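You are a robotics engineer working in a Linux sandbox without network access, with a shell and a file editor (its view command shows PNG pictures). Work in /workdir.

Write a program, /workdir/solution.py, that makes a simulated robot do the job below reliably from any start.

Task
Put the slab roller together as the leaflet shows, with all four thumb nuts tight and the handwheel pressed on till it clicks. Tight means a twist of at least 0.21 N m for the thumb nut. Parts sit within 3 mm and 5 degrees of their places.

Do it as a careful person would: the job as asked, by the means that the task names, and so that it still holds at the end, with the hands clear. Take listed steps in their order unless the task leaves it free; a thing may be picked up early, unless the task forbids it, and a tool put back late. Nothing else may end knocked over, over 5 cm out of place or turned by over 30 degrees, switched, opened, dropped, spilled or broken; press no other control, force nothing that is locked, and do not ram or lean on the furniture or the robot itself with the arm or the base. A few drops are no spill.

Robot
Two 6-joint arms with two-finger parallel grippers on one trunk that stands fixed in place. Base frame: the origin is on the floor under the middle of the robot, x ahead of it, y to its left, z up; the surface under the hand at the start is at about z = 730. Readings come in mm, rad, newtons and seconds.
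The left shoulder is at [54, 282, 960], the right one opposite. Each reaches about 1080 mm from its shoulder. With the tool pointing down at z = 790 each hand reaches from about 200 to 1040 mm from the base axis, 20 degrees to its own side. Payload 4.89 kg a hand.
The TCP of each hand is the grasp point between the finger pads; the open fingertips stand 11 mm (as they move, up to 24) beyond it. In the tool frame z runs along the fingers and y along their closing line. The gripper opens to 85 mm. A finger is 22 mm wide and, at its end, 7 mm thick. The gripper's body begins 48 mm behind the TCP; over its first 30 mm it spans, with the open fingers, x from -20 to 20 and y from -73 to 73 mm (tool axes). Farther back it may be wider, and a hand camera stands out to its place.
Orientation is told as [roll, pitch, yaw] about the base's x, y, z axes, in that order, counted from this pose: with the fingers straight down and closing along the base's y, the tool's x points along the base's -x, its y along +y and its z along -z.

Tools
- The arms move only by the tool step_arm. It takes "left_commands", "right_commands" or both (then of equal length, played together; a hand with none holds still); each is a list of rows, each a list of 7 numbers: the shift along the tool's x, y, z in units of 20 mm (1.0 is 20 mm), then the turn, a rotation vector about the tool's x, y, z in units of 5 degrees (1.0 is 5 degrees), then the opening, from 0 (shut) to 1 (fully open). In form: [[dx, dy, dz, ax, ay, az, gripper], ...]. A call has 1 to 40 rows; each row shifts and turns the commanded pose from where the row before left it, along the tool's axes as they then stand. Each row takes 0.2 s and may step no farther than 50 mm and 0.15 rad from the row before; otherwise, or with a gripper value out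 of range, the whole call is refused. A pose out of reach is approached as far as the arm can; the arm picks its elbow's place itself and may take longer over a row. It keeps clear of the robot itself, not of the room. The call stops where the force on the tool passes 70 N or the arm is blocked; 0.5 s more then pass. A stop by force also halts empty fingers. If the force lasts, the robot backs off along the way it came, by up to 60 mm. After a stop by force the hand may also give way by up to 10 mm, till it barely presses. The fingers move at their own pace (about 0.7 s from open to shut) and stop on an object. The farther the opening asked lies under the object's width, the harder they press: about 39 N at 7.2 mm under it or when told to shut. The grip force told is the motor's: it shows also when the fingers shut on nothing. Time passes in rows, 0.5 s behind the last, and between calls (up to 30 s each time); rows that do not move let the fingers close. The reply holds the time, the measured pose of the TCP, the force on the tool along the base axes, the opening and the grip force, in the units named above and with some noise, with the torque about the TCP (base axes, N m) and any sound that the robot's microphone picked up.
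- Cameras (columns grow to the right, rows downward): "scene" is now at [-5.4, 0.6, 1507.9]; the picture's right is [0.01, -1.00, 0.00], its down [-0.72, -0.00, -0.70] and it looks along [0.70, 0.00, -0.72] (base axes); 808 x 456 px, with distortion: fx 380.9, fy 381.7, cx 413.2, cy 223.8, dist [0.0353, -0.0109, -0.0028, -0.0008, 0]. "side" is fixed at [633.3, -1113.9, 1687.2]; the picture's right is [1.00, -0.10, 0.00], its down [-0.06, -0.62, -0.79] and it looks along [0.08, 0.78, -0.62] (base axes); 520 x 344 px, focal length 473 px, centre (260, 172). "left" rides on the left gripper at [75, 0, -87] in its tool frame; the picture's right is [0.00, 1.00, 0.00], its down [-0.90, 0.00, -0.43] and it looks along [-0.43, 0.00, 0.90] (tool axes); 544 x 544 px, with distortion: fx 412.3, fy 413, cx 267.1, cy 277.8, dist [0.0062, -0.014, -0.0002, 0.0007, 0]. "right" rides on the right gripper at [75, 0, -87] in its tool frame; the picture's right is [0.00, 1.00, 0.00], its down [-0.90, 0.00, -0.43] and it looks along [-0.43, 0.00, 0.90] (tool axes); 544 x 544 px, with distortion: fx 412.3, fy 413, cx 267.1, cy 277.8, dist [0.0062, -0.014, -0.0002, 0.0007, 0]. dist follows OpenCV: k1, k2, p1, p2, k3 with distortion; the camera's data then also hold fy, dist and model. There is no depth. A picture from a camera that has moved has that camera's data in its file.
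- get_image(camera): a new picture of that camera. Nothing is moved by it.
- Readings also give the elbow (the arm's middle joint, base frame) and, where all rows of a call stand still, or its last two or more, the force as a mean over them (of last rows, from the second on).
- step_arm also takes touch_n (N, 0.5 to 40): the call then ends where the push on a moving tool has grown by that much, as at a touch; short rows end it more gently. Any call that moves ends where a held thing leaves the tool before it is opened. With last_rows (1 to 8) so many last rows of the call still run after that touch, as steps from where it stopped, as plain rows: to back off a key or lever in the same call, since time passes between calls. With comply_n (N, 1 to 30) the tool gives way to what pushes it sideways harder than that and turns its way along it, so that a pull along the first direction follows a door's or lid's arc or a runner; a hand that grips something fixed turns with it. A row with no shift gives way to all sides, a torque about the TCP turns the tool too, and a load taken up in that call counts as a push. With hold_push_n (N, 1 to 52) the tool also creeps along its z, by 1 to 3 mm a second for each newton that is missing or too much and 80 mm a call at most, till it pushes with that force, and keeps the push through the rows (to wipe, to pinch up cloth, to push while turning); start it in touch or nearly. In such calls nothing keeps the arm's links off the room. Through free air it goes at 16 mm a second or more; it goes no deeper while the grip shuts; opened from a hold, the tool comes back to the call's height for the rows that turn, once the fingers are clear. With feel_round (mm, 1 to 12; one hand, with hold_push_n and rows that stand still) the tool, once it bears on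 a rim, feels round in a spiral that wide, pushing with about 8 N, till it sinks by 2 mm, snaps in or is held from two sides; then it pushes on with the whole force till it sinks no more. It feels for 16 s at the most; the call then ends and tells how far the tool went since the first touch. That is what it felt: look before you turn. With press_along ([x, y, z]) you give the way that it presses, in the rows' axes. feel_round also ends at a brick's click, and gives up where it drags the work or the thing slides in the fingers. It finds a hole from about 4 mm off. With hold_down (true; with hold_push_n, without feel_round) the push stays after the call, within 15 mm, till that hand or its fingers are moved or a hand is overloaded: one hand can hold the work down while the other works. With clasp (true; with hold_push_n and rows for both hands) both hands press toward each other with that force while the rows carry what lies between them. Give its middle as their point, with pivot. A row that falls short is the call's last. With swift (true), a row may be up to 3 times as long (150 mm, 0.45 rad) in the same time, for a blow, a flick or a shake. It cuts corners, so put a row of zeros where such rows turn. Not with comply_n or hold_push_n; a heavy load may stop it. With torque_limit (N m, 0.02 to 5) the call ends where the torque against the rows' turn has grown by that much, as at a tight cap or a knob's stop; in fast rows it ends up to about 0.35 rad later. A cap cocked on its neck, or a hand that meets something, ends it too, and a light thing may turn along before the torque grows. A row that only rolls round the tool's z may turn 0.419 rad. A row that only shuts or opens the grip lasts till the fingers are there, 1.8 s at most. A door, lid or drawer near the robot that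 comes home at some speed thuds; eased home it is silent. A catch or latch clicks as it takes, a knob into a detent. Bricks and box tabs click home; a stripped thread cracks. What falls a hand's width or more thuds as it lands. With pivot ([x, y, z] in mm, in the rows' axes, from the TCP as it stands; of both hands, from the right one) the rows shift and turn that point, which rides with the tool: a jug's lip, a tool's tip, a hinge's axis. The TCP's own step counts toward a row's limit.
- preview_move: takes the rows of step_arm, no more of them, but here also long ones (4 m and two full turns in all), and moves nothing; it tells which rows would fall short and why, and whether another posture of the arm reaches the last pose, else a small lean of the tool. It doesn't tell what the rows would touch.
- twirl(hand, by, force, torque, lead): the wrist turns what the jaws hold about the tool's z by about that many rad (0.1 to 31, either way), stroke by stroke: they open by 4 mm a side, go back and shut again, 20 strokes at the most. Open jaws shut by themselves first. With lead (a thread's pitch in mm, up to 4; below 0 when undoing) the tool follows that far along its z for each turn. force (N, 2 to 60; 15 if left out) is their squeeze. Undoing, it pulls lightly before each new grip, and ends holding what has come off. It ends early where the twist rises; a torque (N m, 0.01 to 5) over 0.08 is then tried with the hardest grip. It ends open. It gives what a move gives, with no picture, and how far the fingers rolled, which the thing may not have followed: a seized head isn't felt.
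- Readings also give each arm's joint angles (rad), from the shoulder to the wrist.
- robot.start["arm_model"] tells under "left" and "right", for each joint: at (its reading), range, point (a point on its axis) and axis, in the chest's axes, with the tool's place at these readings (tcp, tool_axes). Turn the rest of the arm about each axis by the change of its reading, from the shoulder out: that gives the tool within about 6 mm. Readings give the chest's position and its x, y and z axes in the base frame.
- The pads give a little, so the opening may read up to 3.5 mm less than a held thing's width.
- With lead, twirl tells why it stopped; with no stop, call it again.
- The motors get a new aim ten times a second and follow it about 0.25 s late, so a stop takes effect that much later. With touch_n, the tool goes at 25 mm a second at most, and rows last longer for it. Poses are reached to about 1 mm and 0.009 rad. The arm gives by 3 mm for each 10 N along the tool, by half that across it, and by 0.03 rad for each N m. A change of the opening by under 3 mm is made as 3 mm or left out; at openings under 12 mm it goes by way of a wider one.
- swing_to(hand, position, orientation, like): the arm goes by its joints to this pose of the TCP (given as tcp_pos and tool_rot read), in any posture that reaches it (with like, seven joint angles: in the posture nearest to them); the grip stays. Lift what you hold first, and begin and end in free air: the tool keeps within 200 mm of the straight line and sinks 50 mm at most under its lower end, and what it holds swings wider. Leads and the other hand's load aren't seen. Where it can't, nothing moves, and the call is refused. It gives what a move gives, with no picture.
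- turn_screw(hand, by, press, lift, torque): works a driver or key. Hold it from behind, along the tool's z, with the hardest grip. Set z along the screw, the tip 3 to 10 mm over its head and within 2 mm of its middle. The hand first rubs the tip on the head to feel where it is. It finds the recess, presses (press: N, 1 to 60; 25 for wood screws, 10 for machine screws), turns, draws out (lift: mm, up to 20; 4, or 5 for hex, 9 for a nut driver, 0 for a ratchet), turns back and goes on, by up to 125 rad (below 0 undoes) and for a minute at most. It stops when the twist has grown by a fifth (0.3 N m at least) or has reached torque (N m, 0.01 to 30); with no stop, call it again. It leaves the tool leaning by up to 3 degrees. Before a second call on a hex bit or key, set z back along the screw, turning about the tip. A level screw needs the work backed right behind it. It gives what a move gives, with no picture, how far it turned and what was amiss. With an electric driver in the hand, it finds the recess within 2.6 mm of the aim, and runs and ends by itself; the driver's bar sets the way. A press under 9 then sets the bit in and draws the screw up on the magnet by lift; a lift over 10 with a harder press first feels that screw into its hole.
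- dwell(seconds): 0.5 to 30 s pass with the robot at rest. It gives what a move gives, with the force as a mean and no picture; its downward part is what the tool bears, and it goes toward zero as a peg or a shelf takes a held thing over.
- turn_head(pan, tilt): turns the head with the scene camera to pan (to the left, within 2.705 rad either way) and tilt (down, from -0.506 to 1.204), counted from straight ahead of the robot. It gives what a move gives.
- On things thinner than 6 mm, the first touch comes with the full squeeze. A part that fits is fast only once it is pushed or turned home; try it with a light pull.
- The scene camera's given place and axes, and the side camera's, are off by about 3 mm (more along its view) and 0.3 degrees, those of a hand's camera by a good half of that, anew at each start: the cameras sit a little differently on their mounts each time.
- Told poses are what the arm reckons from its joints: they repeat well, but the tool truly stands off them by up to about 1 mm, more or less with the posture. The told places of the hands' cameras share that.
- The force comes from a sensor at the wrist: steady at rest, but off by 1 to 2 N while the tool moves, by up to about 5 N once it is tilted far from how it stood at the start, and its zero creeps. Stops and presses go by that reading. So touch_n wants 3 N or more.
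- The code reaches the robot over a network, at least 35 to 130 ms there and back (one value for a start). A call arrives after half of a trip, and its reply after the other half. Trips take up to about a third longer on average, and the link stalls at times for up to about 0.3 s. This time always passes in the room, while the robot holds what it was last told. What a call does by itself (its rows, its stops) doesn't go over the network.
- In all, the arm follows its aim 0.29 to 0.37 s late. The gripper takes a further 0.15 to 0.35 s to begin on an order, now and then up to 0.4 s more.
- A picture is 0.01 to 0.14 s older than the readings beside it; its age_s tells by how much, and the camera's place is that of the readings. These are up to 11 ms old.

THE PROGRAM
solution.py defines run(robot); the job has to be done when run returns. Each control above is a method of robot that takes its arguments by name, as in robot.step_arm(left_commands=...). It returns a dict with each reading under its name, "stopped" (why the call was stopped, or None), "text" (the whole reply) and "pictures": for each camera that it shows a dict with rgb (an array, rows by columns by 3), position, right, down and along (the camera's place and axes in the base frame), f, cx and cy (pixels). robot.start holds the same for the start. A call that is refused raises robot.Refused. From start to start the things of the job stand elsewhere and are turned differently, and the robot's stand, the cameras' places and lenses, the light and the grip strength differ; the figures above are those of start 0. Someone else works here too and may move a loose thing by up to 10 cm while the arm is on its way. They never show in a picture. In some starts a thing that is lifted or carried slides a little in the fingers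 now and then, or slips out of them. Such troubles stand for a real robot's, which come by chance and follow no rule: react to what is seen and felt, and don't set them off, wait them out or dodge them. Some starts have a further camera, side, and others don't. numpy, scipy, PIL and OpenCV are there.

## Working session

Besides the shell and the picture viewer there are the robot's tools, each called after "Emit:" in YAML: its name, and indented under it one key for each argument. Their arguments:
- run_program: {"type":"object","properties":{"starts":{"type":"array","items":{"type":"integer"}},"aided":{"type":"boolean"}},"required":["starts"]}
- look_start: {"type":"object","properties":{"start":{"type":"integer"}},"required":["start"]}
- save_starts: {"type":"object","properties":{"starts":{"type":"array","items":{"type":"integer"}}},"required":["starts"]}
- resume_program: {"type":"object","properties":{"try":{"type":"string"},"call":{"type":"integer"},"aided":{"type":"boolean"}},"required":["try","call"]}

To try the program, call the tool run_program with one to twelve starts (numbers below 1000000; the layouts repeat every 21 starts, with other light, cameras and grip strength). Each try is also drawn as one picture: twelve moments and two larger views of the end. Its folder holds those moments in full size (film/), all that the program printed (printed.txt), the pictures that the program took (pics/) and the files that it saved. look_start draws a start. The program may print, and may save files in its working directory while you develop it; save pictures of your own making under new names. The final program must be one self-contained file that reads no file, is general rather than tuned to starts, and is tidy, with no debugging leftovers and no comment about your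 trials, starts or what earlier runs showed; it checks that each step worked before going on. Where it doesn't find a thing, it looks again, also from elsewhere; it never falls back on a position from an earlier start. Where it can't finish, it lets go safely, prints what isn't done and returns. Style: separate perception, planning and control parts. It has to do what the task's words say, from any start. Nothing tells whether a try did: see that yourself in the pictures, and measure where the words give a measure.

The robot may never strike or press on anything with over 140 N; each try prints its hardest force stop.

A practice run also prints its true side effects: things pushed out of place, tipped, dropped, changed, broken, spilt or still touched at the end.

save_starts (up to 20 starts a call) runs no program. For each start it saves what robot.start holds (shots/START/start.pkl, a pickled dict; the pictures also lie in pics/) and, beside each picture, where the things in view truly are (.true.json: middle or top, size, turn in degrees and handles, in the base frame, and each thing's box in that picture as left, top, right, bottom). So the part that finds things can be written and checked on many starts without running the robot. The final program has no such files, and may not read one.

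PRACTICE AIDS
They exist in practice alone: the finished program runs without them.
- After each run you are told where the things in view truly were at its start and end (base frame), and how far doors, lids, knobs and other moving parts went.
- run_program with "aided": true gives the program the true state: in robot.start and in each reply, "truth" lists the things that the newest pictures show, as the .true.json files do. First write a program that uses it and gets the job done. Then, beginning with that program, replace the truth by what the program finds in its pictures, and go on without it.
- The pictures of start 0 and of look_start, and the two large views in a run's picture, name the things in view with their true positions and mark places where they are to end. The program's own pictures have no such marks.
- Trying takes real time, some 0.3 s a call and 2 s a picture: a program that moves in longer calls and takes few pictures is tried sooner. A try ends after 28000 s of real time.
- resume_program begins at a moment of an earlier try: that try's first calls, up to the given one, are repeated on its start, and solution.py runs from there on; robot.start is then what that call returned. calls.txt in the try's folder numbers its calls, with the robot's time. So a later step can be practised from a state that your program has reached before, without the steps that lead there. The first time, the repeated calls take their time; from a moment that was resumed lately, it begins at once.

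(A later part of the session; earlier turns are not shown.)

View /tmp/m.png

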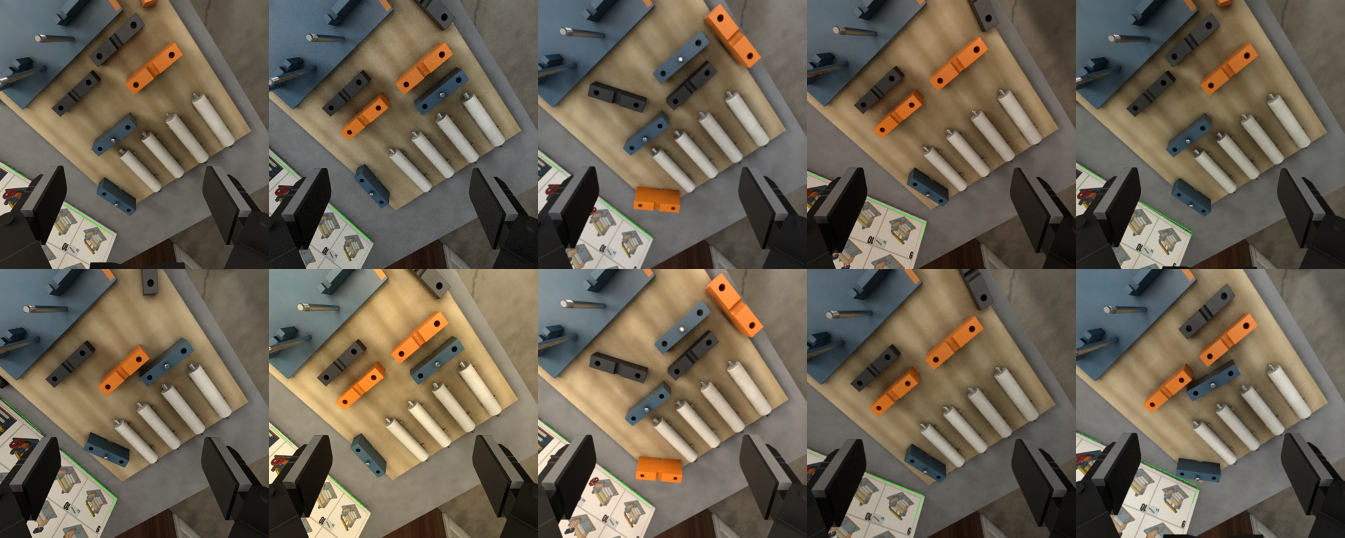

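```bash
cd /workdir; ls; wc -l src/*; ls runs
```

```text
build.py
dev
pics
runs
shots
solution.py
src
start0
   232 src/a_geometry.py
   255 src/b_kit.py
   531 src/c_perception.py
   219 src/d_world.py
   409 src/e_planning.py
   114 src/f_control.py
   365 src/g_job.py
  2125 total
002_start1
003_start1
004_start1
005_start14
006_start1
007_start0
007_start11
007_start12
007_start14
008_start1
009_start1
010_start1
011_start1
012_start0
012_start11
012_start12
012_start14
013_start21
013_start31
013_start32
013_start33
013_start35
013_start36
```

```bash
cd /workdir; cat src/a_geometry.py src/b_kit.py
```

```text
import collections
import functools
import itertools
import math

import cv2
import numpy as np
from scipy.spatial import cKDTree
from scipy.spatial.transform import Rotation

# =====================================================================================
# Geometry.  Lengths are in mm, angles in rad; a pose is a 4 x 4 matrix.
# =====================================================================================

X, Y, Z = np.eye(3)
TOOL_DOWN = np.diag([-1.0, 1.0, -1.0])


def vec(*values):
    return np.array(values, float)


def unit(v):
    return v / max(np.linalg.norm(v), 1e-9)


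def turn(rotvec):
    return cv2.Rodrigues(np.array(rotvec, float))[0]


def turn_of(R):
    return Rotation.from_matrix(R).as_rotvec()


def pose(p=(0, 0, 0), R=None):
    T = np.eye(4)
    T[:3, 3] = p
    if R is not None:
        T[:3, :3] = R
    return T


def inverse(T):
    return pose(-T[:3, :3].T @ T[:3, 3], T[:3, :3].T)


def apply(T, points):
    return np.asarray(points, float) @ T[:3, :3].T + T[:3, 3]


def shifted(T, by):
    return pose(T[:3, 3] + by, T[:3, :3])


def turned(T, rotvec, about=None):
    """T turned about a point (its own origin if none is given), by a vector in the outer frame."""
    about = T[:3, 3] if about is None else about
    R = turn(rotvec)
    return pose(about + R @ (T[:3, 3] - about), R @ T[:3, :3])


def swing(a, b):
    """The least rotation vector that takes direction a to direction b."""
    axis = np.cross(unit(a), unit(b))
    angle = math.atan2(np.linalg.norm(axis), unit(a) @ unit(b))
    if np.linalg.norm(axis) < 1e-9:
        axis = np.cross(a, X if abs(unit(a)[0]) < 0.9 else Y)
    return unit(axis) * angle


def gap(A, B):
    """Distance and angle between two poses."""
    return np.linalg.norm(A[:3, 3] - B[:3, 3]), np.linalg.norm(turn_of(A[:3, :3].T @ B[:3, :3]))


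def wrap(angle, period=2 * math.pi):
    return (angle + period / 2) % period - period / 2


def heading(v):
    return math.atan2(v[1], v[0])


def levelled(T):
    return pose(T[:3, 3], turn(Z * heading(T[:3, 0])))


def tool_pose(p, yaw=0.0, lean=0.0):
    """The tool pointing down; a positive lean swings the fingers away from the camera's side."""
    return pose(p, turn(Z * yaw) @ turn(-Y * lean) @ TOOL_DOWN)


class Shape:
    """A thing as boxes and rods (which hide and block) and as edges (which show in pictures)."""

    SPACING = 3.0

    def __init__(self):
        self.boxes, self.rods, self.outlined = [], [], []
        self.points, self.tangents = np.zeros((0, 3)), np.zeros((0, 3))

    def _add(self, points, tangents):
        self.points = np.vstack([self.points, points])
        self.tangents = np.vstack([self.tangents, np.broadcast_to(tangents, points.shape)])

    def line(self, a, b):
        a, b = vec(*a), vec(*b)
        length = np.linalg.norm(b - a)
        n = max(1, int(length / self.SPACING - 0.6))
        self._add(a + np.outer(np.arange(1, n + 1) / (n + 1), b - a), (b - a) / length)

    def ring(self, centre, axis, radius, start=0.0, end=2 * math.pi):
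        n = max(4, int((end - start) * max(3.3, radius / self.SPACING) + 0.3))
        a = start + (end - start) * (np.arange(n) + 0.5) / n
        u, v = np.eye(3)[(axis + 1) % 3], np.eye(3)[(axis + 2) % 3]
        self._add(vec(*centre) + radius * (np.outer(np.cos(a), u) + np.outer(np.sin(a), v)),
                  np.outer(-np.sin(a), u) + np.outer(np.cos(a), v))

    def box(self, lo, hi, edges=True):
        lo, hi = np.minimum(vec(*lo), vec(*hi)), np.maximum(vec(*lo), vec(*hi))
        self.boxes.append((lo, hi))
        if edges:
            for axis, ends in itertools.product(range(3), itertools.product((lo, hi), repeat=2)):
                a = lo.copy()
                for other, end in zip(((axis + 1) % 3, (axis + 2) % 3), ends):
                    a[other] = end[other]
                b = a.copy()
                b[axis] = hi[axis]
                self.line(a, b)

    def rod(self, start, axis, length, radius, sides=True, ends=(0, 1)):
        rod = (vec(*start), axis, length, radius)
        self.rods.append(rod)
        if sides:
            self.outlined.append(rod)
        for end in ends:
            self.ring(rod[0] + np.eye(3)[axis] * length * end, axis, radius)

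    def edges(self, eye):
        """Points on the edges and their directions, with the rods' outlines as seen from eye."""
        points, tangents = [self.points], [self.tangents]
        for start, axis, length, radius in self.outlined:
            along = np.eye(3)[axis]
            out = eye - start - along * (eye - start)[axis]
            distance = np.linalg.norm(out)
            if distance > radius * 1.05:
                n = max(1, int(length / self.SPACING - 0.6))
                line = start + np.outer(np.arange(1, n + 1) / (n + 1) * length, along)
                c = radius / distance
                for side in (-1, 1):
                    points.append(line + c * (c * out + side * math.sqrt(1 - c * c) * np.cross(along, out)))
                    tangents.append(np.tile(along, (n, 1)))
        return np.vstack(points), np.vstack(tangents)

    def spans(self):
        """The middles and the half sizes of the boxes, by axis."""
        lo, hi = np.array(self.boxes, np.float32).reshape(-1, 2, 3).transpose(1, 2, 0)[..., None]
        return (lo + hi) / 2, (hi - lo) / 2

    def bundles(self):
        """The rods along each axis: the axes (their own last), their middles, half lengths and radii."""
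        bundles = []
        for axis in {rod[1] for rod in self.rods}:
            order = [axis - 2, axis - 1, axis]
            rows = np.array([[*(start + np.eye(3)[axis] * length / 2)[order], length / 2, radius]
                             for start, along, length, radius in self.rods if along == axis], np.float32).T[..., None]
            bundles.append((order, rows[:3], rows[3], rows[4]))
        return bundles

    def corners(self):
        return np.vstack(self.hulls() or [self.points])

    def bounds(self):
        return self.corners.min(0), self.corners.max(0)

    def hides(self, eye, points, grow=-0.3):
        """Which points lie behind or within the shape, seen from eye (all in the shape's frame)."""
        ray, q = (eye - points).T.astype(np.float32)[:, None], points.T.astype(np.float32)[:, None]
        ray = np.where(np.abs(ray) < 1e-6, np.float32(1e-6), ray)
        middles, halves = self.spans
        passing, within = (middles - q) / ray, (halves + grow) / np.abs(ray)
        crossings = [((passing - within).max(0), (passing + within).min(0))]
        for order, middles, halves, radii in self.bundles:
            p, d = q[order] - middles, ray[order]
            passing, within = -p[2] / d[2], (halves + grow) / np.abs(d[2])
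            dd = d[0] ** 2 + d[1] ** 2
            nearest = -(p[0] * d[0] + p[1] * d[1]) / dd
            root = ((radii + grow) ** 2 - (p[0] * d[1] - p[1] * d[0]) ** 2 / dd) / dd
            half = np.sqrt(np.maximum(root, 0))
            crossings.append((np.maximum(passing - within, nearest - half), np.minimum(passing + within, nearest + half)))
        return np.vstack([np.maximum(enter, 0) < np.minimum(leave, 1) for enter, leave in crossings]).any(0)

    def distance(self, points):
        """Distance of points from the shape, below zero within it."""
        q = points.T.astype(np.float32)[:, None]
        outside = [np.abs(q - self.spans[0]) - self.spans[1]]
        for order, middles, halves, radii in self.bundles:
            p = q[order] - middles
            outside.append(np.array([np.hypot(p[0], p[1]) - radii, np.abs(p[2]) - halves]))
        return np.vstack([np.sqrt((np.maximum(d, 0) ** 2).sum(0)) + np.minimum(d.max(0), 0) for d in outside]).min(0)

    def hulls(self):
        """For each box and rod, points whose convex hull it is."""
        hulls = [np.array(list(itertools.product(*zip(lo, hi)))) for lo, hi in self.boxes]
        a = np.linspace(0, 2 * math.pi, 12, endpoint=False)
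        for start, axis, length, radius in self.rods:
            u, v = np.eye(3)[(axis + 1) % 3], np.eye(3)[(axis + 2) % 3]
            circle = start + 1.03 * radius * (np.outer(np.cos(a), u) + np.outer(np.sin(a), v))
            hulls.append(np.vstack([circle, circle + np.eye(3)[axis] * length]))
        return hulls

    @functools.lru_cache(None)
    def skin(self, spacing):
        """Points spread over the surfaces of the boxes and rods."""
        points = []
        for lo, hi in self.boxes:
            axes = [np.linspace(a, b, max(2, math.ceil((b - a) / spacing) + 1)) for a, b in zip(lo, hi)]
            grid = np.stack(np.meshgrid(*axes), -1).reshape(-1, 3)
            points.append(grid[(np.isclose(grid, lo) | np.isclose(grid, hi)).any(1)])
        for start, axis, length, radius in self.rods:
            a = np.linspace(0, 2 * math.pi, max(6, math.ceil(2 * math.pi * radius / spacing)), endpoint=False)
            u, v = np.eye(3)[(axis + 1) % 3], np.eye(3)[(axis + 2) % 3]
            circle = start + radius * (np.outer(np.cos(a), u) + np.outer(np.sin(a), v))
            for s in np.linspace(0, length, max(2, math.ceil(length / spacing) + 1)):
                points.append(circle + np.eye(3)[axis] * s)
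        return np.vstack(points)


# =====================================================================================
# The kit.  The base's frame has its origin in the middle of the plate's top, x away from
# the orange strip and y to the left.  In its seat each part's axes lie along the base's.
# =====================================================================================

PLATE_X, PLATE_Y, PLATE_THICK = 128.7, 114.7, 14.0
STUD_X, STUD_Y, STUD_TOP, STUD_RADIUS = 36.0, 92.0, 139.0, 4.0
HOLE_RADIUS, GROOVE, PIN = 4.7, 6.5, 11.0
LOWER_HIGH, GAP_HIGH, CAP_HIGH = 32.0, 51.0, 39.7
TOWER_TOP = LOWER_HIGH + GAP_HIGH + CAP_HIGH
NOTCH_X, NOTCH_FLOOR = (56.0, 100.0), 36.0
SHAFT_END, THREAD_PITCH = 144.0, 1.25
WHEEL_RADIUS, HUB_RADIUS, HUB_FACE = 54.6, 12.8, 18.1
BOARD_THICK = 12.0
LEAFLET_WIDE, LEAFLET_HIGH, LEAFLET_LEAN = 420.0, 305.0, math.radians(31)
NOMINAL_TABLE = 730.0
SIGNS = (-1, 1)


def base_shape():
    s = Shape()
    s.box((-PLATE_X, -PLATE_Y, -PLATE_THICK), (PLATE_X, PLATE_Y, 0), edges=False)
    s.line((9 - PLATE_X, -110, 0), (9 - PLATE_X, 110, 0))
    steps = [42.0] + [x + side * 4.7 for x in NOTCH_X for side in SIGNS] + [114.0]
    heights = [46.0, NOTCH_FLOOR, 46.0, NOTCH_FLOOR, 46.0]
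    for a in SIGNS:
        s.line((a * PLATE_X, -PLATE_Y, 0), (a * PLATE_X, PLATE_Y, 0))
        s.line((-PLATE_X, a * PLATE_Y, 0), (PLATE_X, a * PLATE_Y, 0))
        for b in SIGNS:
            s.rod((a * STUD_X, b * STUD_Y, 0), 2, STUD_TOP - 1, STUD_RADIUS, ends=())
            s.ring((a * STUD_X, b * STUD_Y, STUD_TOP), 2, STUD_RADIUS - 1)
            inner, outer = b * 63.1, b * 72.9
            for x0, x1, z in zip(steps, steps[1:], heights):
                s.box((a * x0, inner, 0), (a * x1, outer, z), edges=False)
                for y in (inner, outer):
                    s.line((a * x0, y, z), (a * x1, y, z))
            for x in steps:
                s.line((a * x, inner, heights[0]), (a * x, outer, heights[0]))
                for y in (inner, outer):
                    s.line((a * x, y, 0 if x in (steps[0], steps[-1]) else NOTCH_FLOOR), (a * x, y, heights[0]))
    return s


def block_shape(high, grooved, pin=False):
    """A bearing block; grooved tells the faces with a groove (1 the top, -1 the underside)."""
    s, h = Shape(), high / 2
    s.box((-50, -11, -h), (50, 11, h), edges=False)
    for a, face in itertools.product(SIGNS, SIGNS):
        stop = GROOVE if face in grooved else 0.0
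        s.ring((a * STUD_X, 0, face * h), 2, HOLE_RADIUS)
        s.line((a * 50, -11, face * h), (a * 50, 11, face * h))
        s.line((a * 50, face * 11, -h), (a * 50, face * 11, h))
        for b in SIGNS:
            s.line((a * 50, b * 11, face * h), (a * stop, b * 11, face * h))
        if face in grooved:
            s.line((a * stop, -11, face * h), (a * stop, 11, face * h))
            s.ring((0, a * 11, face * h), 1, GROOVE - 0.1, face * math.pi / 2, (face + 2) * math.pi / 2)
    if pin:
        s.rod((0, 0, h), 2, PIN - 1, 4.0, ends=())
    return s


def roller_shape(radius, half, shaft, left, right):
    s = Shape()
    s.rod((0, -half, 0), 1, 2 * half, radius)
    s.rod((0, half, 0), 1, left - half, shaft, ends=(1,))
    s.rod((0, -right, 0), 1, right - half, shaft, ends=(0,))
    return s


def guard_shape():
    s = Shape()
    s.box((-12, -103, -6), (12, 103, 6))
    for a, face in itertools.product(SIGNS, SIGNS):
        s.ring((0, a * STUD_Y, face * 6), 2, HOLE_RADIUS)
    return s


def nut_shape():
    s = Shape()
    s.rod((0, 0, -3), 2, 11, 13.7)
    s.rod((0, 0, -8), 2, 5, 7.8, ends=(0,))
    for face in SIGNS:
        s.ring((0, 0, face * 8), 2, 4.2)
    return s


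def wheel_shape():
    s = Shape()
    for a in np.linspace(0, 2 * math.pi, 40, endpoint=False):
        s.rod((49.7 * math.cos(a), -5.5, 49.7 * math.sin(a)), 1, 11, 4.6, sides=False, ends=())
    for side in SIGNS:
        s.ring((0, side * 5.8, 0), 1, WHEEL_RADIUS - 1)
        s.ring((0, side * 5.5, 0), 1, 44.8)
    s.outlined += [(vec(0, y, 0), 1, 2.0, WHEEL_RADIUS) for y in np.linspace(-4, 2, 9)]
    s.outlined += [(vec(0, y, 0), 1, 2.0, HUB_RADIUS) for y in np.linspace(7, 14, 6)]
    s.rod((0, -6, 0), 1, HUB_FACE + 6, HUB_RADIUS, sides=False, ends=(1,))
    s.ring((0, HUB_FACE, 0), 1, 6.3)
    return s


def slab(lo, hi):
    s = Shape()
    s.box(lo, hi)
    return s


def half_turns(*axes):
    return [np.eye(3)] + [turn(axis * math.pi) for axis in axes]


def chocks(x, y):
    s = Shape()
    for a, b in itertools.product(SIGNS, SIGNS):
        s.box((a * (x - 7), b * y - 5, 0), (a * x, b * y + 5, 5))
    return s


class Kind:
    """A kind of part.

    flips are the turns that leave it as it was, and spin is the axis it is round about, if any.
    rests are the ways it can lie on a flat top: the usual one, then those ever farther from it.
    A pinch is a point between two faces, the direction across them, their distance and a cost;
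    bites tell how far the fingertips may reach past that point.  From entry mm before its seat
    on, the part may touch the machine, and it slides on freely until proud mm are left.  drops are
    the heights from which it finds its seat by itself.  stand is what holds it on the board at first.
    """

    def __init__(self, name, shape, colour, seats, flips, rests, pinches, bites, entry, proud=0.0, drops=(0,),
                 spin=None, stand=None):
        self.name, self.shape, self.colour, self.spin, self.stand = name, shape, colour, spin, stand
        self.seats, self.entry, self.proud, self.drops = [pose(seat) for seat in seats], entry, proud, drops
        self.flips, self.pinches, self.bites = flips, pinches, bites
        self.rests = [turn(rest) for rest in rests]
        self.skin = shape.skin(4.0)
        self.reach = np.linalg.norm(self.skin, axis=1).max()

    def alike(self, T):
        """The poses that look the same as T."""
        spins = [np.eye(3)] if self.spin is None else [turn(np.eye(3)[self.spin] * a * math.pi / 12) for a in range(24)]
        return [T @ pose(R=flip @ spin) for flip in self.flips for spin in spins]

    def height(self, R):
        """How far the middle stands over the lowest point."""
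        return -(self.skin @ R[2]).min()

    def rest_of(self, T):
        """Which of the rests a pose is, or None if it leans."""
        for index, rest in enumerate(self.rests):
            for flip in self.flips:
                up, wanted = (T[:3, :3] @ flip)[2], rest[2]
                if (up @ wanted > 0.985 if self.spin is None else abs(math.asin(np.clip(up[self.spin], -1, 1))
                                                                      - math.asin(wanted[self.spin])) < 0.17):
                    return index
        return None

    def nearest(self, T, like):
        """Of the poses that look the same as T, the one that is turned least from like."""
        options = [T[:3, :3] @ flip for flip in self.flips]
        if self.spin is not None:
            options = [turn(swing(like[:3, self.spin], R[:, self.spin])) @ like[:3, :3] for R in options]
        return pose(T[:3, 3], max(options, key=lambda R: np.trace(like[:3, :3].T @ R)))


def block_kind(name, colour, high, below, grooved, drops, pin=False):
    flips = half_turns(X, Y, Z) if len(grooved) == 2 else half_turns(Z)
    rests = [0 * X, Y * math.pi / 2, X * math.pi / 2] + ([] if pin or len(grooved) == 2 else [X * math.pi])
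    pinches = [(vec(x, 0, z), Y, 22.0, abs(x) / 20) for x in (0, -5, 5, -10, 10, -22, 22, -38, 38)
               for z in (high / 2 - 10, 10 - high / 2)]
    pinches += [(vec(x, y, 0), Z, high, 1.0) for x in (-22, 22, -38, 38) for y in (-2, 2)]
    return Kind(name, block_shape(high, grooved, pin), colour, [(0, b * STUD_Y, below + high / 2) for b in SIGNS],
                flips, rests, pinches, (10, 4), STUD_TOP - below, drops=drops)


def roller_kind(name, colour, radius, half, shaft, ends, seats, bites, stand, drops=(0,)):
    return Kind(name, roller_shape(radius, half, shaft, *ends), colour, seats,
                half_turns(Z) if ends[0] == ends[1] else half_turns(), [0 * X],
                [(vec(0, y, 0), X, 2 * radius, abs(y) / 15) for y in (0, -15, 15, -32, 32)], bites, radius + 6,
                drops=drops, spin=1, stand=stand)


BASE_SHAPE = base_shape()
LEAFLET_SHAPE = slab((0, -LEAFLET_WIDE / 2, 0), (4, LEAFLET_WIDE / 2, LEAFLET_HIGH))
LOWER = block_kind("lower bearing block", "dark", LOWER_HIGH, 0.0, (1,), (12, 17, 22, 27, 32))
GAP = block_kind("gap block", "orange", GAP_HIGH, LOWER_HIGH, (1, -1), (0, 6, 12))
CAP = block_kind("bearing cap", "blue", CAP_HIGH, LOWER_HIGH + GAP_HIGH, (-1,), (0,), pin=True)
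PLAIN = roller_kind("plain roller", "pale", 22.5, 79.1, 6.0, (103.2, 103.2), [(0, 0, LOWER_HIGH)], (14, 8),
                    chocks(22, 55))
DRIVEN = roller_kind("driven roller", "yellow", 22.5, 79.1, 6.0, (103.2, SHAFT_END), [(0, 0, LOWER_HIGH + GAP_HIGH)],
                     (14, 8), chocks(22, 55))
FEED = roller_kind("feed roller", "pale", 12.9, 60.0, 4.0, (73.8, 73.8),
                   [(a * x, 0, NOTCH_FLOOR + 4) for x in NOTCH_X for a in SIGNS], (7, 4.5), chocks(16, 40),
                   drops=(0, 7, 14, 20, 30))
GUARD = Kind("guard bar", guard_shape(), "yellow", [(0, 0, TOWER_TOP + 6)], half_turns(X, Y, Z),
             [0 * X, Y * math.pi / 2],
             [(vec(0, y, 0), axis, wide, abs(y) / 20) for y in (0, -20, 20, -45, 45)
              for axis, wide in ((X, 24.0), (Z, 12.0))], (3, 0), PIN)
NUT = Kind("thumb nut", nut_shape(), "dark", [(a * STUD_X, b * STUD_Y, TOWER_TOP + 8) for b in SIGNS for a in SIGNS],
           half_turns(), [0 * X, X * math.pi / 2, X * math.pi], [(vec(0, 0, 2.5), Y, 27.5, 0.0)], (4.5, 1, -2),
           STUD_TOP - TOWER_TOP, proud=8.0, spin=2)
WHEEL = Kind("handwheel", wheel_shape(), "red", [(0, -SHAFT_END - 1, LOWER_HIGH + GAP_HIGH)], half_turns(),
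             [0 * X, X * math.pi / 2, -X * math.pi / 2], [(vec(0, 0, 49), Y, 12.0, 0.0)], (30, 18), 17.0,
             proud=0.5, spin=1, stand=slab((-43, -14, 0), (43, 14, 20)))
STEPS = [LOWER, PLAIN, GAP, DRIVEN, CAP, NUT, FEED, GUARD, WHEEL]


# ---- The hand, in the tool's frame ---------------------------------------------------

FULL_OPENING = 85.0
CAMERA_SLANT = math.radians(25.5)
HAND_CAMERA = pose((75, 0, -87.2), turn(-Y * CAMERA_SLANT) @ turn(Z * math.pi / 2))


def fingertip(opening):
    """How far the fingertips stand beyond the TCP."""
    return math.sqrt(57.0 ** 2 - (opening / 2 - 5.5) ** 2) - 32.3


@functools.lru_cache(None)
def hand_shape(opening, whole=True):
    """The gripper at an opening; without whole, only what its own camera can see of it."""
    s, h, t = Shape(), opening / 2, fingertip(opening)
    knuckle = -66 - 26 * (opening / FULL_OPENING) ** 1.3
    for b in SIGNS:
        s.box((-11, b * h, t - 38), (11, b * (h + 7.5), t), edges=False)
        s.box((-9, b * (h + 7), t - 40), (9, b * (h + 14), t - 5), edges=False)
        s.box((-14, b * h, t - 54), (14, b * (h + 19), t - 37), edges=False)
        s.box((-14, b * h, t - 55), (14, b * (h + 34), t - 42), edges=False)
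        for start, end, wide in (((h + 10, t - 50), (13, -80), 18.5), ((h + 27, t - 51), (62, knuckle + 4), 14.0)):
            for y, z in np.linspace(start, end, 5)[1:]:
                s.box((-wide, b * (y - 7), z - 6), (wide, b * (y + 7), z + 6), edges=False)
    s.box((-20, -26, -62), (20, 26, -47), edges=False)
    s.box((-20, -45, -101), (20, 45, -60), edges=False)
    if whole:
        s.box((-57, -18, -122), (-30, 18, -82), edges=False)
        s.box((64, -14, -116), (100, 14, -81), edges=False)
        s.box((37, -6, -128), (70, 6, -102), edges=False)
        s.rod((0, 0, -290), 2, 190, 39.0, sides=False, ends=())
    return s


def pad_edges():
    """The edges of the wide open finger pads that the hand's own camera sees."""
    s = Shape()
    s.SPACING = 1.0
    for b in SIGNS:
        inner, outer = b * 42.55, b * 49.15
        s.line((11, outer, -25), (11, outer, 8))
        s.line((-11, inner, -25), (-11, inner, 8))
        s.line((8, inner, 11.15), (-8, inner, 11.15))
        s.line((8.7, inner + b, 11.15), (8.7, outer, 11.15))
    return s
```

```bash
cd /workdir; cat src/c_perception.py | head -300
```

```text
# =====================================================================================
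# Perception.  Colours tell roughly where a thing is; its edges then tell exactly.
# =====================================================================================

DEGREE = math.pi / 180
RESTING = vec(6, 6, 1.0, 0.4 * DEGREE, 0.4 * DEGREE, 6 * DEGREE)
ANYHOW = vec(6, 6, 6, 12 * DEGREE, 12 * DEGREE, 12 * DEGREE)
IN_HAND = vec(3, 0.4, 2, 0.6 * DEGREE, 3 * DEGREE, 0.6 * DEGREE)
SLIDING = vec(1, 1, 0.4, 1e-4, 1e-4, 0.2 * DEGREE)
STEADY = vec(0.4, 0.4, 0.3, 0.04 * DEGREE, 0.04 * DEGREE, 0.08 * DEGREE)


def ramp(values, low, high):
    return np.clip((values - low) / (high - low), 0, 1)


class Lens:
    """What has been learnt about one camera: how it sits on its mount, its arm's error, its colour cast."""

    def __init__(self):
        self.mount = np.eye(4)
        self.offset = np.zeros(3)
        self.cast = vec(0.05, 0.045)


class View:
    """One picture, freed of distortion, with its camera.  opening is given for a hand's camera."""

    def __init__(self, picture, lens, opening=None):
        self.lens, self.opening = lens, opening
        self.focal, self.centre = vec(picture["f"], picture.get("fy", picture["f"])), vec(picture["cx"], picture["cy"])
        K = np.array([[self.focal[0], 0, self.centre[0]], [0, self.focal[1], self.centre[1]], [0, 0, 1]])
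        rgb = np.ascontiguousarray(picture["rgb"], np.uint8)
        self.size = np.array(rgb.shape[1::-1])
        maps = cv2.initUndistortRectifyMap(K, vec(*picture.get("dist", np.zeros(5))), None, K, rgb.shape[1::-1],
                                           cv2.CV_32FC1)
        self.rgb = cv2.remap(rgb, *maps, cv2.INTER_CUBIC, borderMode=cv2.BORDER_REPLICATE)
        u, _, vt = np.linalg.svd(np.array([picture["right"], picture["down"], picture["along"]], float).T)
        self.told = pose(picture["position"], u @ vt)

    @property
    def T(self):
        return shifted(self.told @ self.lens.mount, self.lens.offset)

    @property
    def tool(self):
        return shifted(self.told @ inverse(HAND_CAMERA), self.lens.offset)

    @property
    def blinds(self):
        return [] if self.opening is None else [(hand_shape(round(self.opening), whole=False), self.tool)]

    def project(self, points):
        """Pixels and depths of points."""
        q = apply(inverse(self.T), points)
        return q[..., :2] / np.maximum(q[..., 2:], 1.0) * self.focal + self.centre, q[..., 2]

    def shows(self, points, border=4):
        uv, depth = self.project(points)
        return (depth > 25) & (uv > border).all(-1) & (uv < self.size - 1 - border).all(-1)

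    def sees(self, points, others):
        """Which points are in the picture and hidden neither by the hand nor by other things."""
        seen, eye = self.shows(points), self.T[:3, 3]
        for things, grow in ((others, -0.3), (self.blinds, 1.0)):
            for shape, T in things:
                if not seen.any():
                    break
                back = inverse(T)
                local, local_eye = apply(back, points[seen]), apply(back, eye)
                if ((np.minimum(local.min(0), local_eye) < shape.bounds[1]).all()
                        and (np.maximum(local.max(0), local_eye) > shape.bounds[0]).all()):
                    seen[seen] = ~shape.hides(local_eye, local, grow)
        return seen

    def read(self, image, points, layers=0):
        """The values of an image, or of a stack of them, at points; those outside of it get its border's."""
        camera = inverse(self.T)
        q = camera[:3, :3].astype(np.float32) @ points.reshape(-1, 3).T.astype(np.float32)
        q += camera[:3, 3:].astype(np.float32)
        depth = np.maximum(q[2], 1)
        u, v = (np.clip(q[i] / depth * float(self.focal[i]) + float(self.centre[i] + 0.5), 0,
                        int(self.size[i]) - 1).astype(np.int32) for i in range(2))
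        return image.take((v * int(self.size[0]) + u).reshape(points.shape[:-1]) + layers * int(self.size.prod()))

    def cover(self, things):
        """The mask of the pixels that things cover."""
        mask = np.zeros(self.rgb.shape[:2], np.uint8)
        for shape, T in things:
            for corners in shape.hulls():
                uv, depth = self.project(apply(T, corners))
                if depth.min() > 10:
                    cv2.fillConvexPoly(mask, cv2.convexHull(np.clip(uv, -9000, 9000).round().astype(np.int32)), 1)
        return cv2.dilate(mask, np.ones((3, 3), np.uint8)) > 0

    def tints(self):
        """Red over green, green over blue (both without the cast) and brightness, as logarithms."""
        q = np.log(cv2.GaussianBlur(self.rgb, (0, 0), 0.9).astype(np.float32) + 4)
        return (q[..., 0] - q[..., 1] - np.float32(self.lens.cast[0]),
                q[..., 1] - q[..., 2] - np.float32(self.lens.cast[1]), np.maximum(np.maximum(q[..., 0], q[..., 1]), q[..., 2]))

    def learn_cast(self):
        """Take the commonest near-grey in the picture for true grey."""
        rg, gb, bright = (a[::3, ::3] for a in self.tints())
        lit = (bright > math.log(80)) & (bright < math.log(225))
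        tints, grey = np.c_[rg[lit], gb[lit]], np.zeros(2)
        for width in (0.1, 0.07, 0.05, 0.03):
            near = tints[np.abs(tints - grey).max(1) < width]
            if len(near) > 300:
                grey = np.median(near, 0)
        self.lens.cast = self.lens.cast + grey

    def colour(self, name):
        """For each pixel, how well it fits a colour, from 0 to 1."""
        rg, gb, bright = self.tints()
        grey = ramp(np.maximum(np.abs(rg) * 1.2, np.abs(gb)), 0.17, 0.08)
        tan = ramp(gb, 0.08, 0.15) * ramp(gb, 0.42, 0.32) * ramp(rg, -0.04, 0.03) * ramp(rg, 0.3, 0.2)
        ground = bright[(np.maximum(grey, tan) > 0.5) & (bright > math.log(65))][::7]
        bright = bright - (np.median(ground) if ground.size > 70 else math.log(130))
        if name == "blue":
            return ramp(rg + gb, -0.1, -0.28)
        if name == "red":
            return ramp(rg, 0.3, 0.55) * ramp(gb - 0.7 * rg, 0.1, -0.1)
        if name == "orange":
            return ramp(rg, 0.2, 0.35) * ramp(gb - 0.7 * rg, -0.1, 0.1)
        if name == "yellow":
            return ramp(gb, 0.33, 0.5) * ramp(rg - 0.2 * gb, 0.25, 0.12)
        if name == "dark":
            return np.maximum(grey, ramp(bright, -0.9, -1.5) * ramp(np.abs(rg + gb), 0.4, 0.2)) * ramp(bright, 0, -0.6)
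        if name == "pale":
            return grey * ramp(bright, -0.75, 0.15)
        return tan

    def edges_across(self, uv, normals, radius):
        """The three clearest edges along each normal: their offsets in pixels and their strengths."""
        def slopes(image, offsets):
            total = 0
            for aside in (-1.5, 0, 1.5):
                at = (uv[:, None] + normals[:, None] * offsets[..., None]
                      + aside * normals[:, None, ::-1] * (-1, 1)).astype(np.float32)
                total = total + cv2.remap(image, at[..., 0], at[..., 1], cv2.INTER_CUBIC,
                                          borderMode=cv2.BORDER_REPLICATE)
            return np.linalg.norm(total[:, 2:] - total[:, :-2], axis=2) / 3

        rows = np.arange(len(uv))[:, None]
        steps = np.arange(-radius - 1, radius + 1.01, 0.5)
        slope = slopes(self.smooth, np.tile(steps, (len(uv), 1)))
        peaks = np.where((slope[:, 1:-1] >= slope[:, :-2]) & (slope[:, 1:-1] > slope[:, 2:]), slope[:, 1:-1], 0)
        best = np.argsort(-np.minimum(peaks, 20) + 0.02 * np.abs(steps[2:-2]), axis=1)[:, :3]
        offsets, strengths = steps[2:-2][best], peaks[rows, best]
        if radius <= 4:
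            # Blur acts on light, not on pixel values, so only there does an edge keep its place.
            fine = np.arange(-2, 2.01, 0.5)
            for k in range(2):
                slope = slopes(self.light, offsets[:, k, None] + fine)
                i = slope[:, 1:-1].argmax(1)[:, None] + 1
                a, b, c = (slope[rows, i + j][:, 0] for j in (-1, 0, 1))
                offsets[:, k] += fine[i[:, 0] + 1] + np.clip(0.25 * (a - c) / np.minimum(a - 2 * b + c, -1e-9),
                                                             -0.25, 0.25)
        return offsets, strengths

    def edge_distances(self):
        """For eight directions, each pixel's distance from the nearest edge that faces about that way."""
        dx, dy = (cv2.Sobel(self.smooth.mean(2), cv2.CV_32F, *order) for order in ((1, 0), (0, 1)))
        edges, facing = cv2.Canny(dx.astype(np.int16), dy.astype(np.int16), 16, 28, L2gradient=True) > 0, np.arctan2(dy, dx)
        return np.array([cv2.distanceTransform(np.uint8(~edges | (np.abs(wrap(facing - k * math.pi / 8, math.pi)) > 0.4)),
                                               cv2.DIST_L2, 3) for k in range(8)])

    def smooth(self):
        return cv2.GaussianBlur(self.rgb.astype(np.float32), (0, 0), 0.7)

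    def light(self):
        return cv2.GaussianBlur((self.rgb.astype(np.float32) / 255) ** 2.1, (0, 0), 0.7)


def visible_edges(view, shape, T, others, on_hand=False):
    """The points on a shape's edges that a view shows, their pixels, and the edges' normals in the picture."""
    local, tangents = shape.edges(apply(inverse(T), view.T[:3, 3]))
    points = apply(T, local)
    uv, depth = view.project(points)
    along = view.project(points + 0.1 * tangents @ T[:3, :3].T)[0] - uv
    length = np.linalg.norm(along, axis=1)
    keep = view.shows(points) if on_hand else view.sees(points, [(shape, T)] + others)
    keep &= length * depth / view.focal[0] > 0.025
    return local[keep], uv[keep], along[keep, ::-1] * (-1, 1) / length[keep, None]


class Outline:
    """The visible edge points of a shape in one view, with the picture's edges near each."""

    def __init__(self, view, shape, T, others, radius, on_hand=False):
        self.view = view
        self.local, self.uv, self.normals = visible_edges(view, shape, T, others, on_hand)
        if len(self.local):
            self.offsets, strengths = view.edges_across(self.uv, self.normals, radius)
            self.trust = ramp(strengths, 1.5, 9.0)
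            self.clear = strengths > 2.5

    def misfits(self, T):
        moved = ((self.view.project(apply(T, self.local))[0] - self.uv) * self.normals).sum(1)
        return self.offsets - moved[:, None]

    def pull(self, T, blur):
        """Each point's misfit, its weight, and its derivatives by the shape's and the camera's pose."""
        misfits = self.misfits(T)
        weights = self.trust * np.exp(-0.5 * (misfits / blur) ** 2)
        total = weights.sum(1)
        misfit = (weights * misfits).sum(1) / (total + 1e-9)
        points, camera = apply(T, self.local), self.view.T
        q = apply(inverse(camera), points)
        g = self.normals * self.view.focal / q[:, 2:]
        g = np.c_[g, -(g * q[:, :2]).sum(1) / q[:, 2]]
        outer = g @ camera[:3, :3].T
        return (misfit, total / (total + 0.25) / max(blur, 1.0) ** 2,
                np.c_[outer, np.cross(points - T[:3, 3], outer)], -np.c_[g, np.cross(q, g)])

    def matched(self, T):
        return (self.clear & (np.abs(self.misfits(T)) < 0.8)).any(1)


def outlines(views, shape, T, others, radius, on_hand=False):
    found = (Outline(view, shape, T, others, radius, on_hand) for view in views)
    return [outline for outline in found if len(outline.local)]


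def nudged(T, step):
    return pose(T[:3, 3] + step[:3], turn(step[3:]) @ T[:3, :3])


def offset_from(T, start):
    return np.r_[T[:3, 3] - start[:3, 3], turn_of(T[:3, :3] @ start[:3, :3].T)]


def fit_pose(views, shape, T, others, leeway, radii=(10, 4, 2), axes=np.eye(3), expected=None):
    """Move a shape till its edges lie on the pictures'.

    leeway is how far it may be from the expected pose (by default T), along and about axes.
    Returns the pose and the share of its visible edge points that found an edge.
    """
    expected = T if expected is None else expected
    both = np.kron(np.eye(2), axes)
    prior = both @ np.diag(leeway ** -2.0) @ both.T
    found = []
    for radius in radii:
        found = outlines(views, shape, T, others, radius)
        for blur in np.geomspace(radius * 0.5, max(radius * 0.15, 0.5), 5):
            H, b = prior.copy(), -prior @ offset_from(T, expected)
            for outline in found:
                misfit, weight, J, _ = outline.pull(T, blur)
                H += J.T @ (J * weight[:, None])
                b += J.T @ (weight * misfit)
            T = nudged(T, np.linalg.solve(H, b))
    hits = [outline.matched(T) for outline in found]
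    return T, sum(h.sum() for h in hits) / max(sum(len(h) for h in hits), 25)


def support(views, shape, T, others, slack=0.3, shifts=np.zeros((1, 3)), on_hand=False):
    """For each shift of a shape, how many of its edge points lie within about slack mm of a like edge."""
    total = 0.0
    for view in views:
        local, _, normals = visible_edges(view, shape, T, others, on_hand)
        facing = np.round(np.arctan2(normals[:, 1], normals[:, 0]) * 8 / math.pi).astype(int) % 8
        misses = view.read(view.edge_distances, apply(T, local) + shifts[:, None], facing)
        width = float(0.5 + slack * view.focal[0] / max(view.project(T[:3, 3])[1], 25.0))
        total = total + (np.exp(-0.5 * (misses / width) ** 2) - 0.35).sum(1)
    return total


def find_mount(views):
    """How far a hand's camera sits off its told place, by the open fingers."""
    views[0].lens.mount, pads = np.eye(4), pad_edges()
    shifts = np.array(list(itertools.product(range(-7, 8), range(-7, 8), range(-12, 13))), float)
    scores = sum(support([view], pads, view.tool, [], 0.5, -shifts @ view.told[:3, :3].T, True) for view in views)
    return pose(shifts[scores.argmax()])


def fit_mount(views, base, mount):
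    """Fit a hand camera's mount and the base's pose together, by the base and the open fingers."""
    lens, pads, start = views[0].lens, pad_edges(), base
    prior = vec(8, 8, 4, 0.3 * DEGREE, 0.3 * DEGREE, 3 * DEGREE, 2, 2, 3, *[0.2 * DEGREE] * 3) ** -2.0
    lens.mount = mount
    for radius in (14, 10, 6, 4, 2, 2):
        found = [(outline, None) for outline in outlines(views, BASE_SHAPE, base, [], radius)]
        for view in views:
            found += [(outline, view.tool) for outline in outlines([view], pads, view.tool, [], min(radius, 4), True)]
        for blur in np.geomspace(radius * 0.5, max(radius * 0.15, 0.5), 4):
            H = np.diag(prior)
            b = -prior * np.r_[offset_from(base, start), offset_from(lens.mount, np.eye(4))]
            for outline, tool in found:
                misfit, weight, J, J_mount = outline.pull(base, blur) if tool is None else outline.pull(tool, min(blur, 2))
                J = np.c_[J * (tool is None), J_mount]
                H += J.T @ (J * weight[:, None])
                b += J.T @ (weight * misfit)
            step = np.linalg.solve(H, b)
            base, lens.mount = nudged(base, step[:6]), lens.mount @ pose(step[6:9], turn(step[9:]))
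    return support(views, BASE_SHAPE, base, [])[0], base, lens.mount
```

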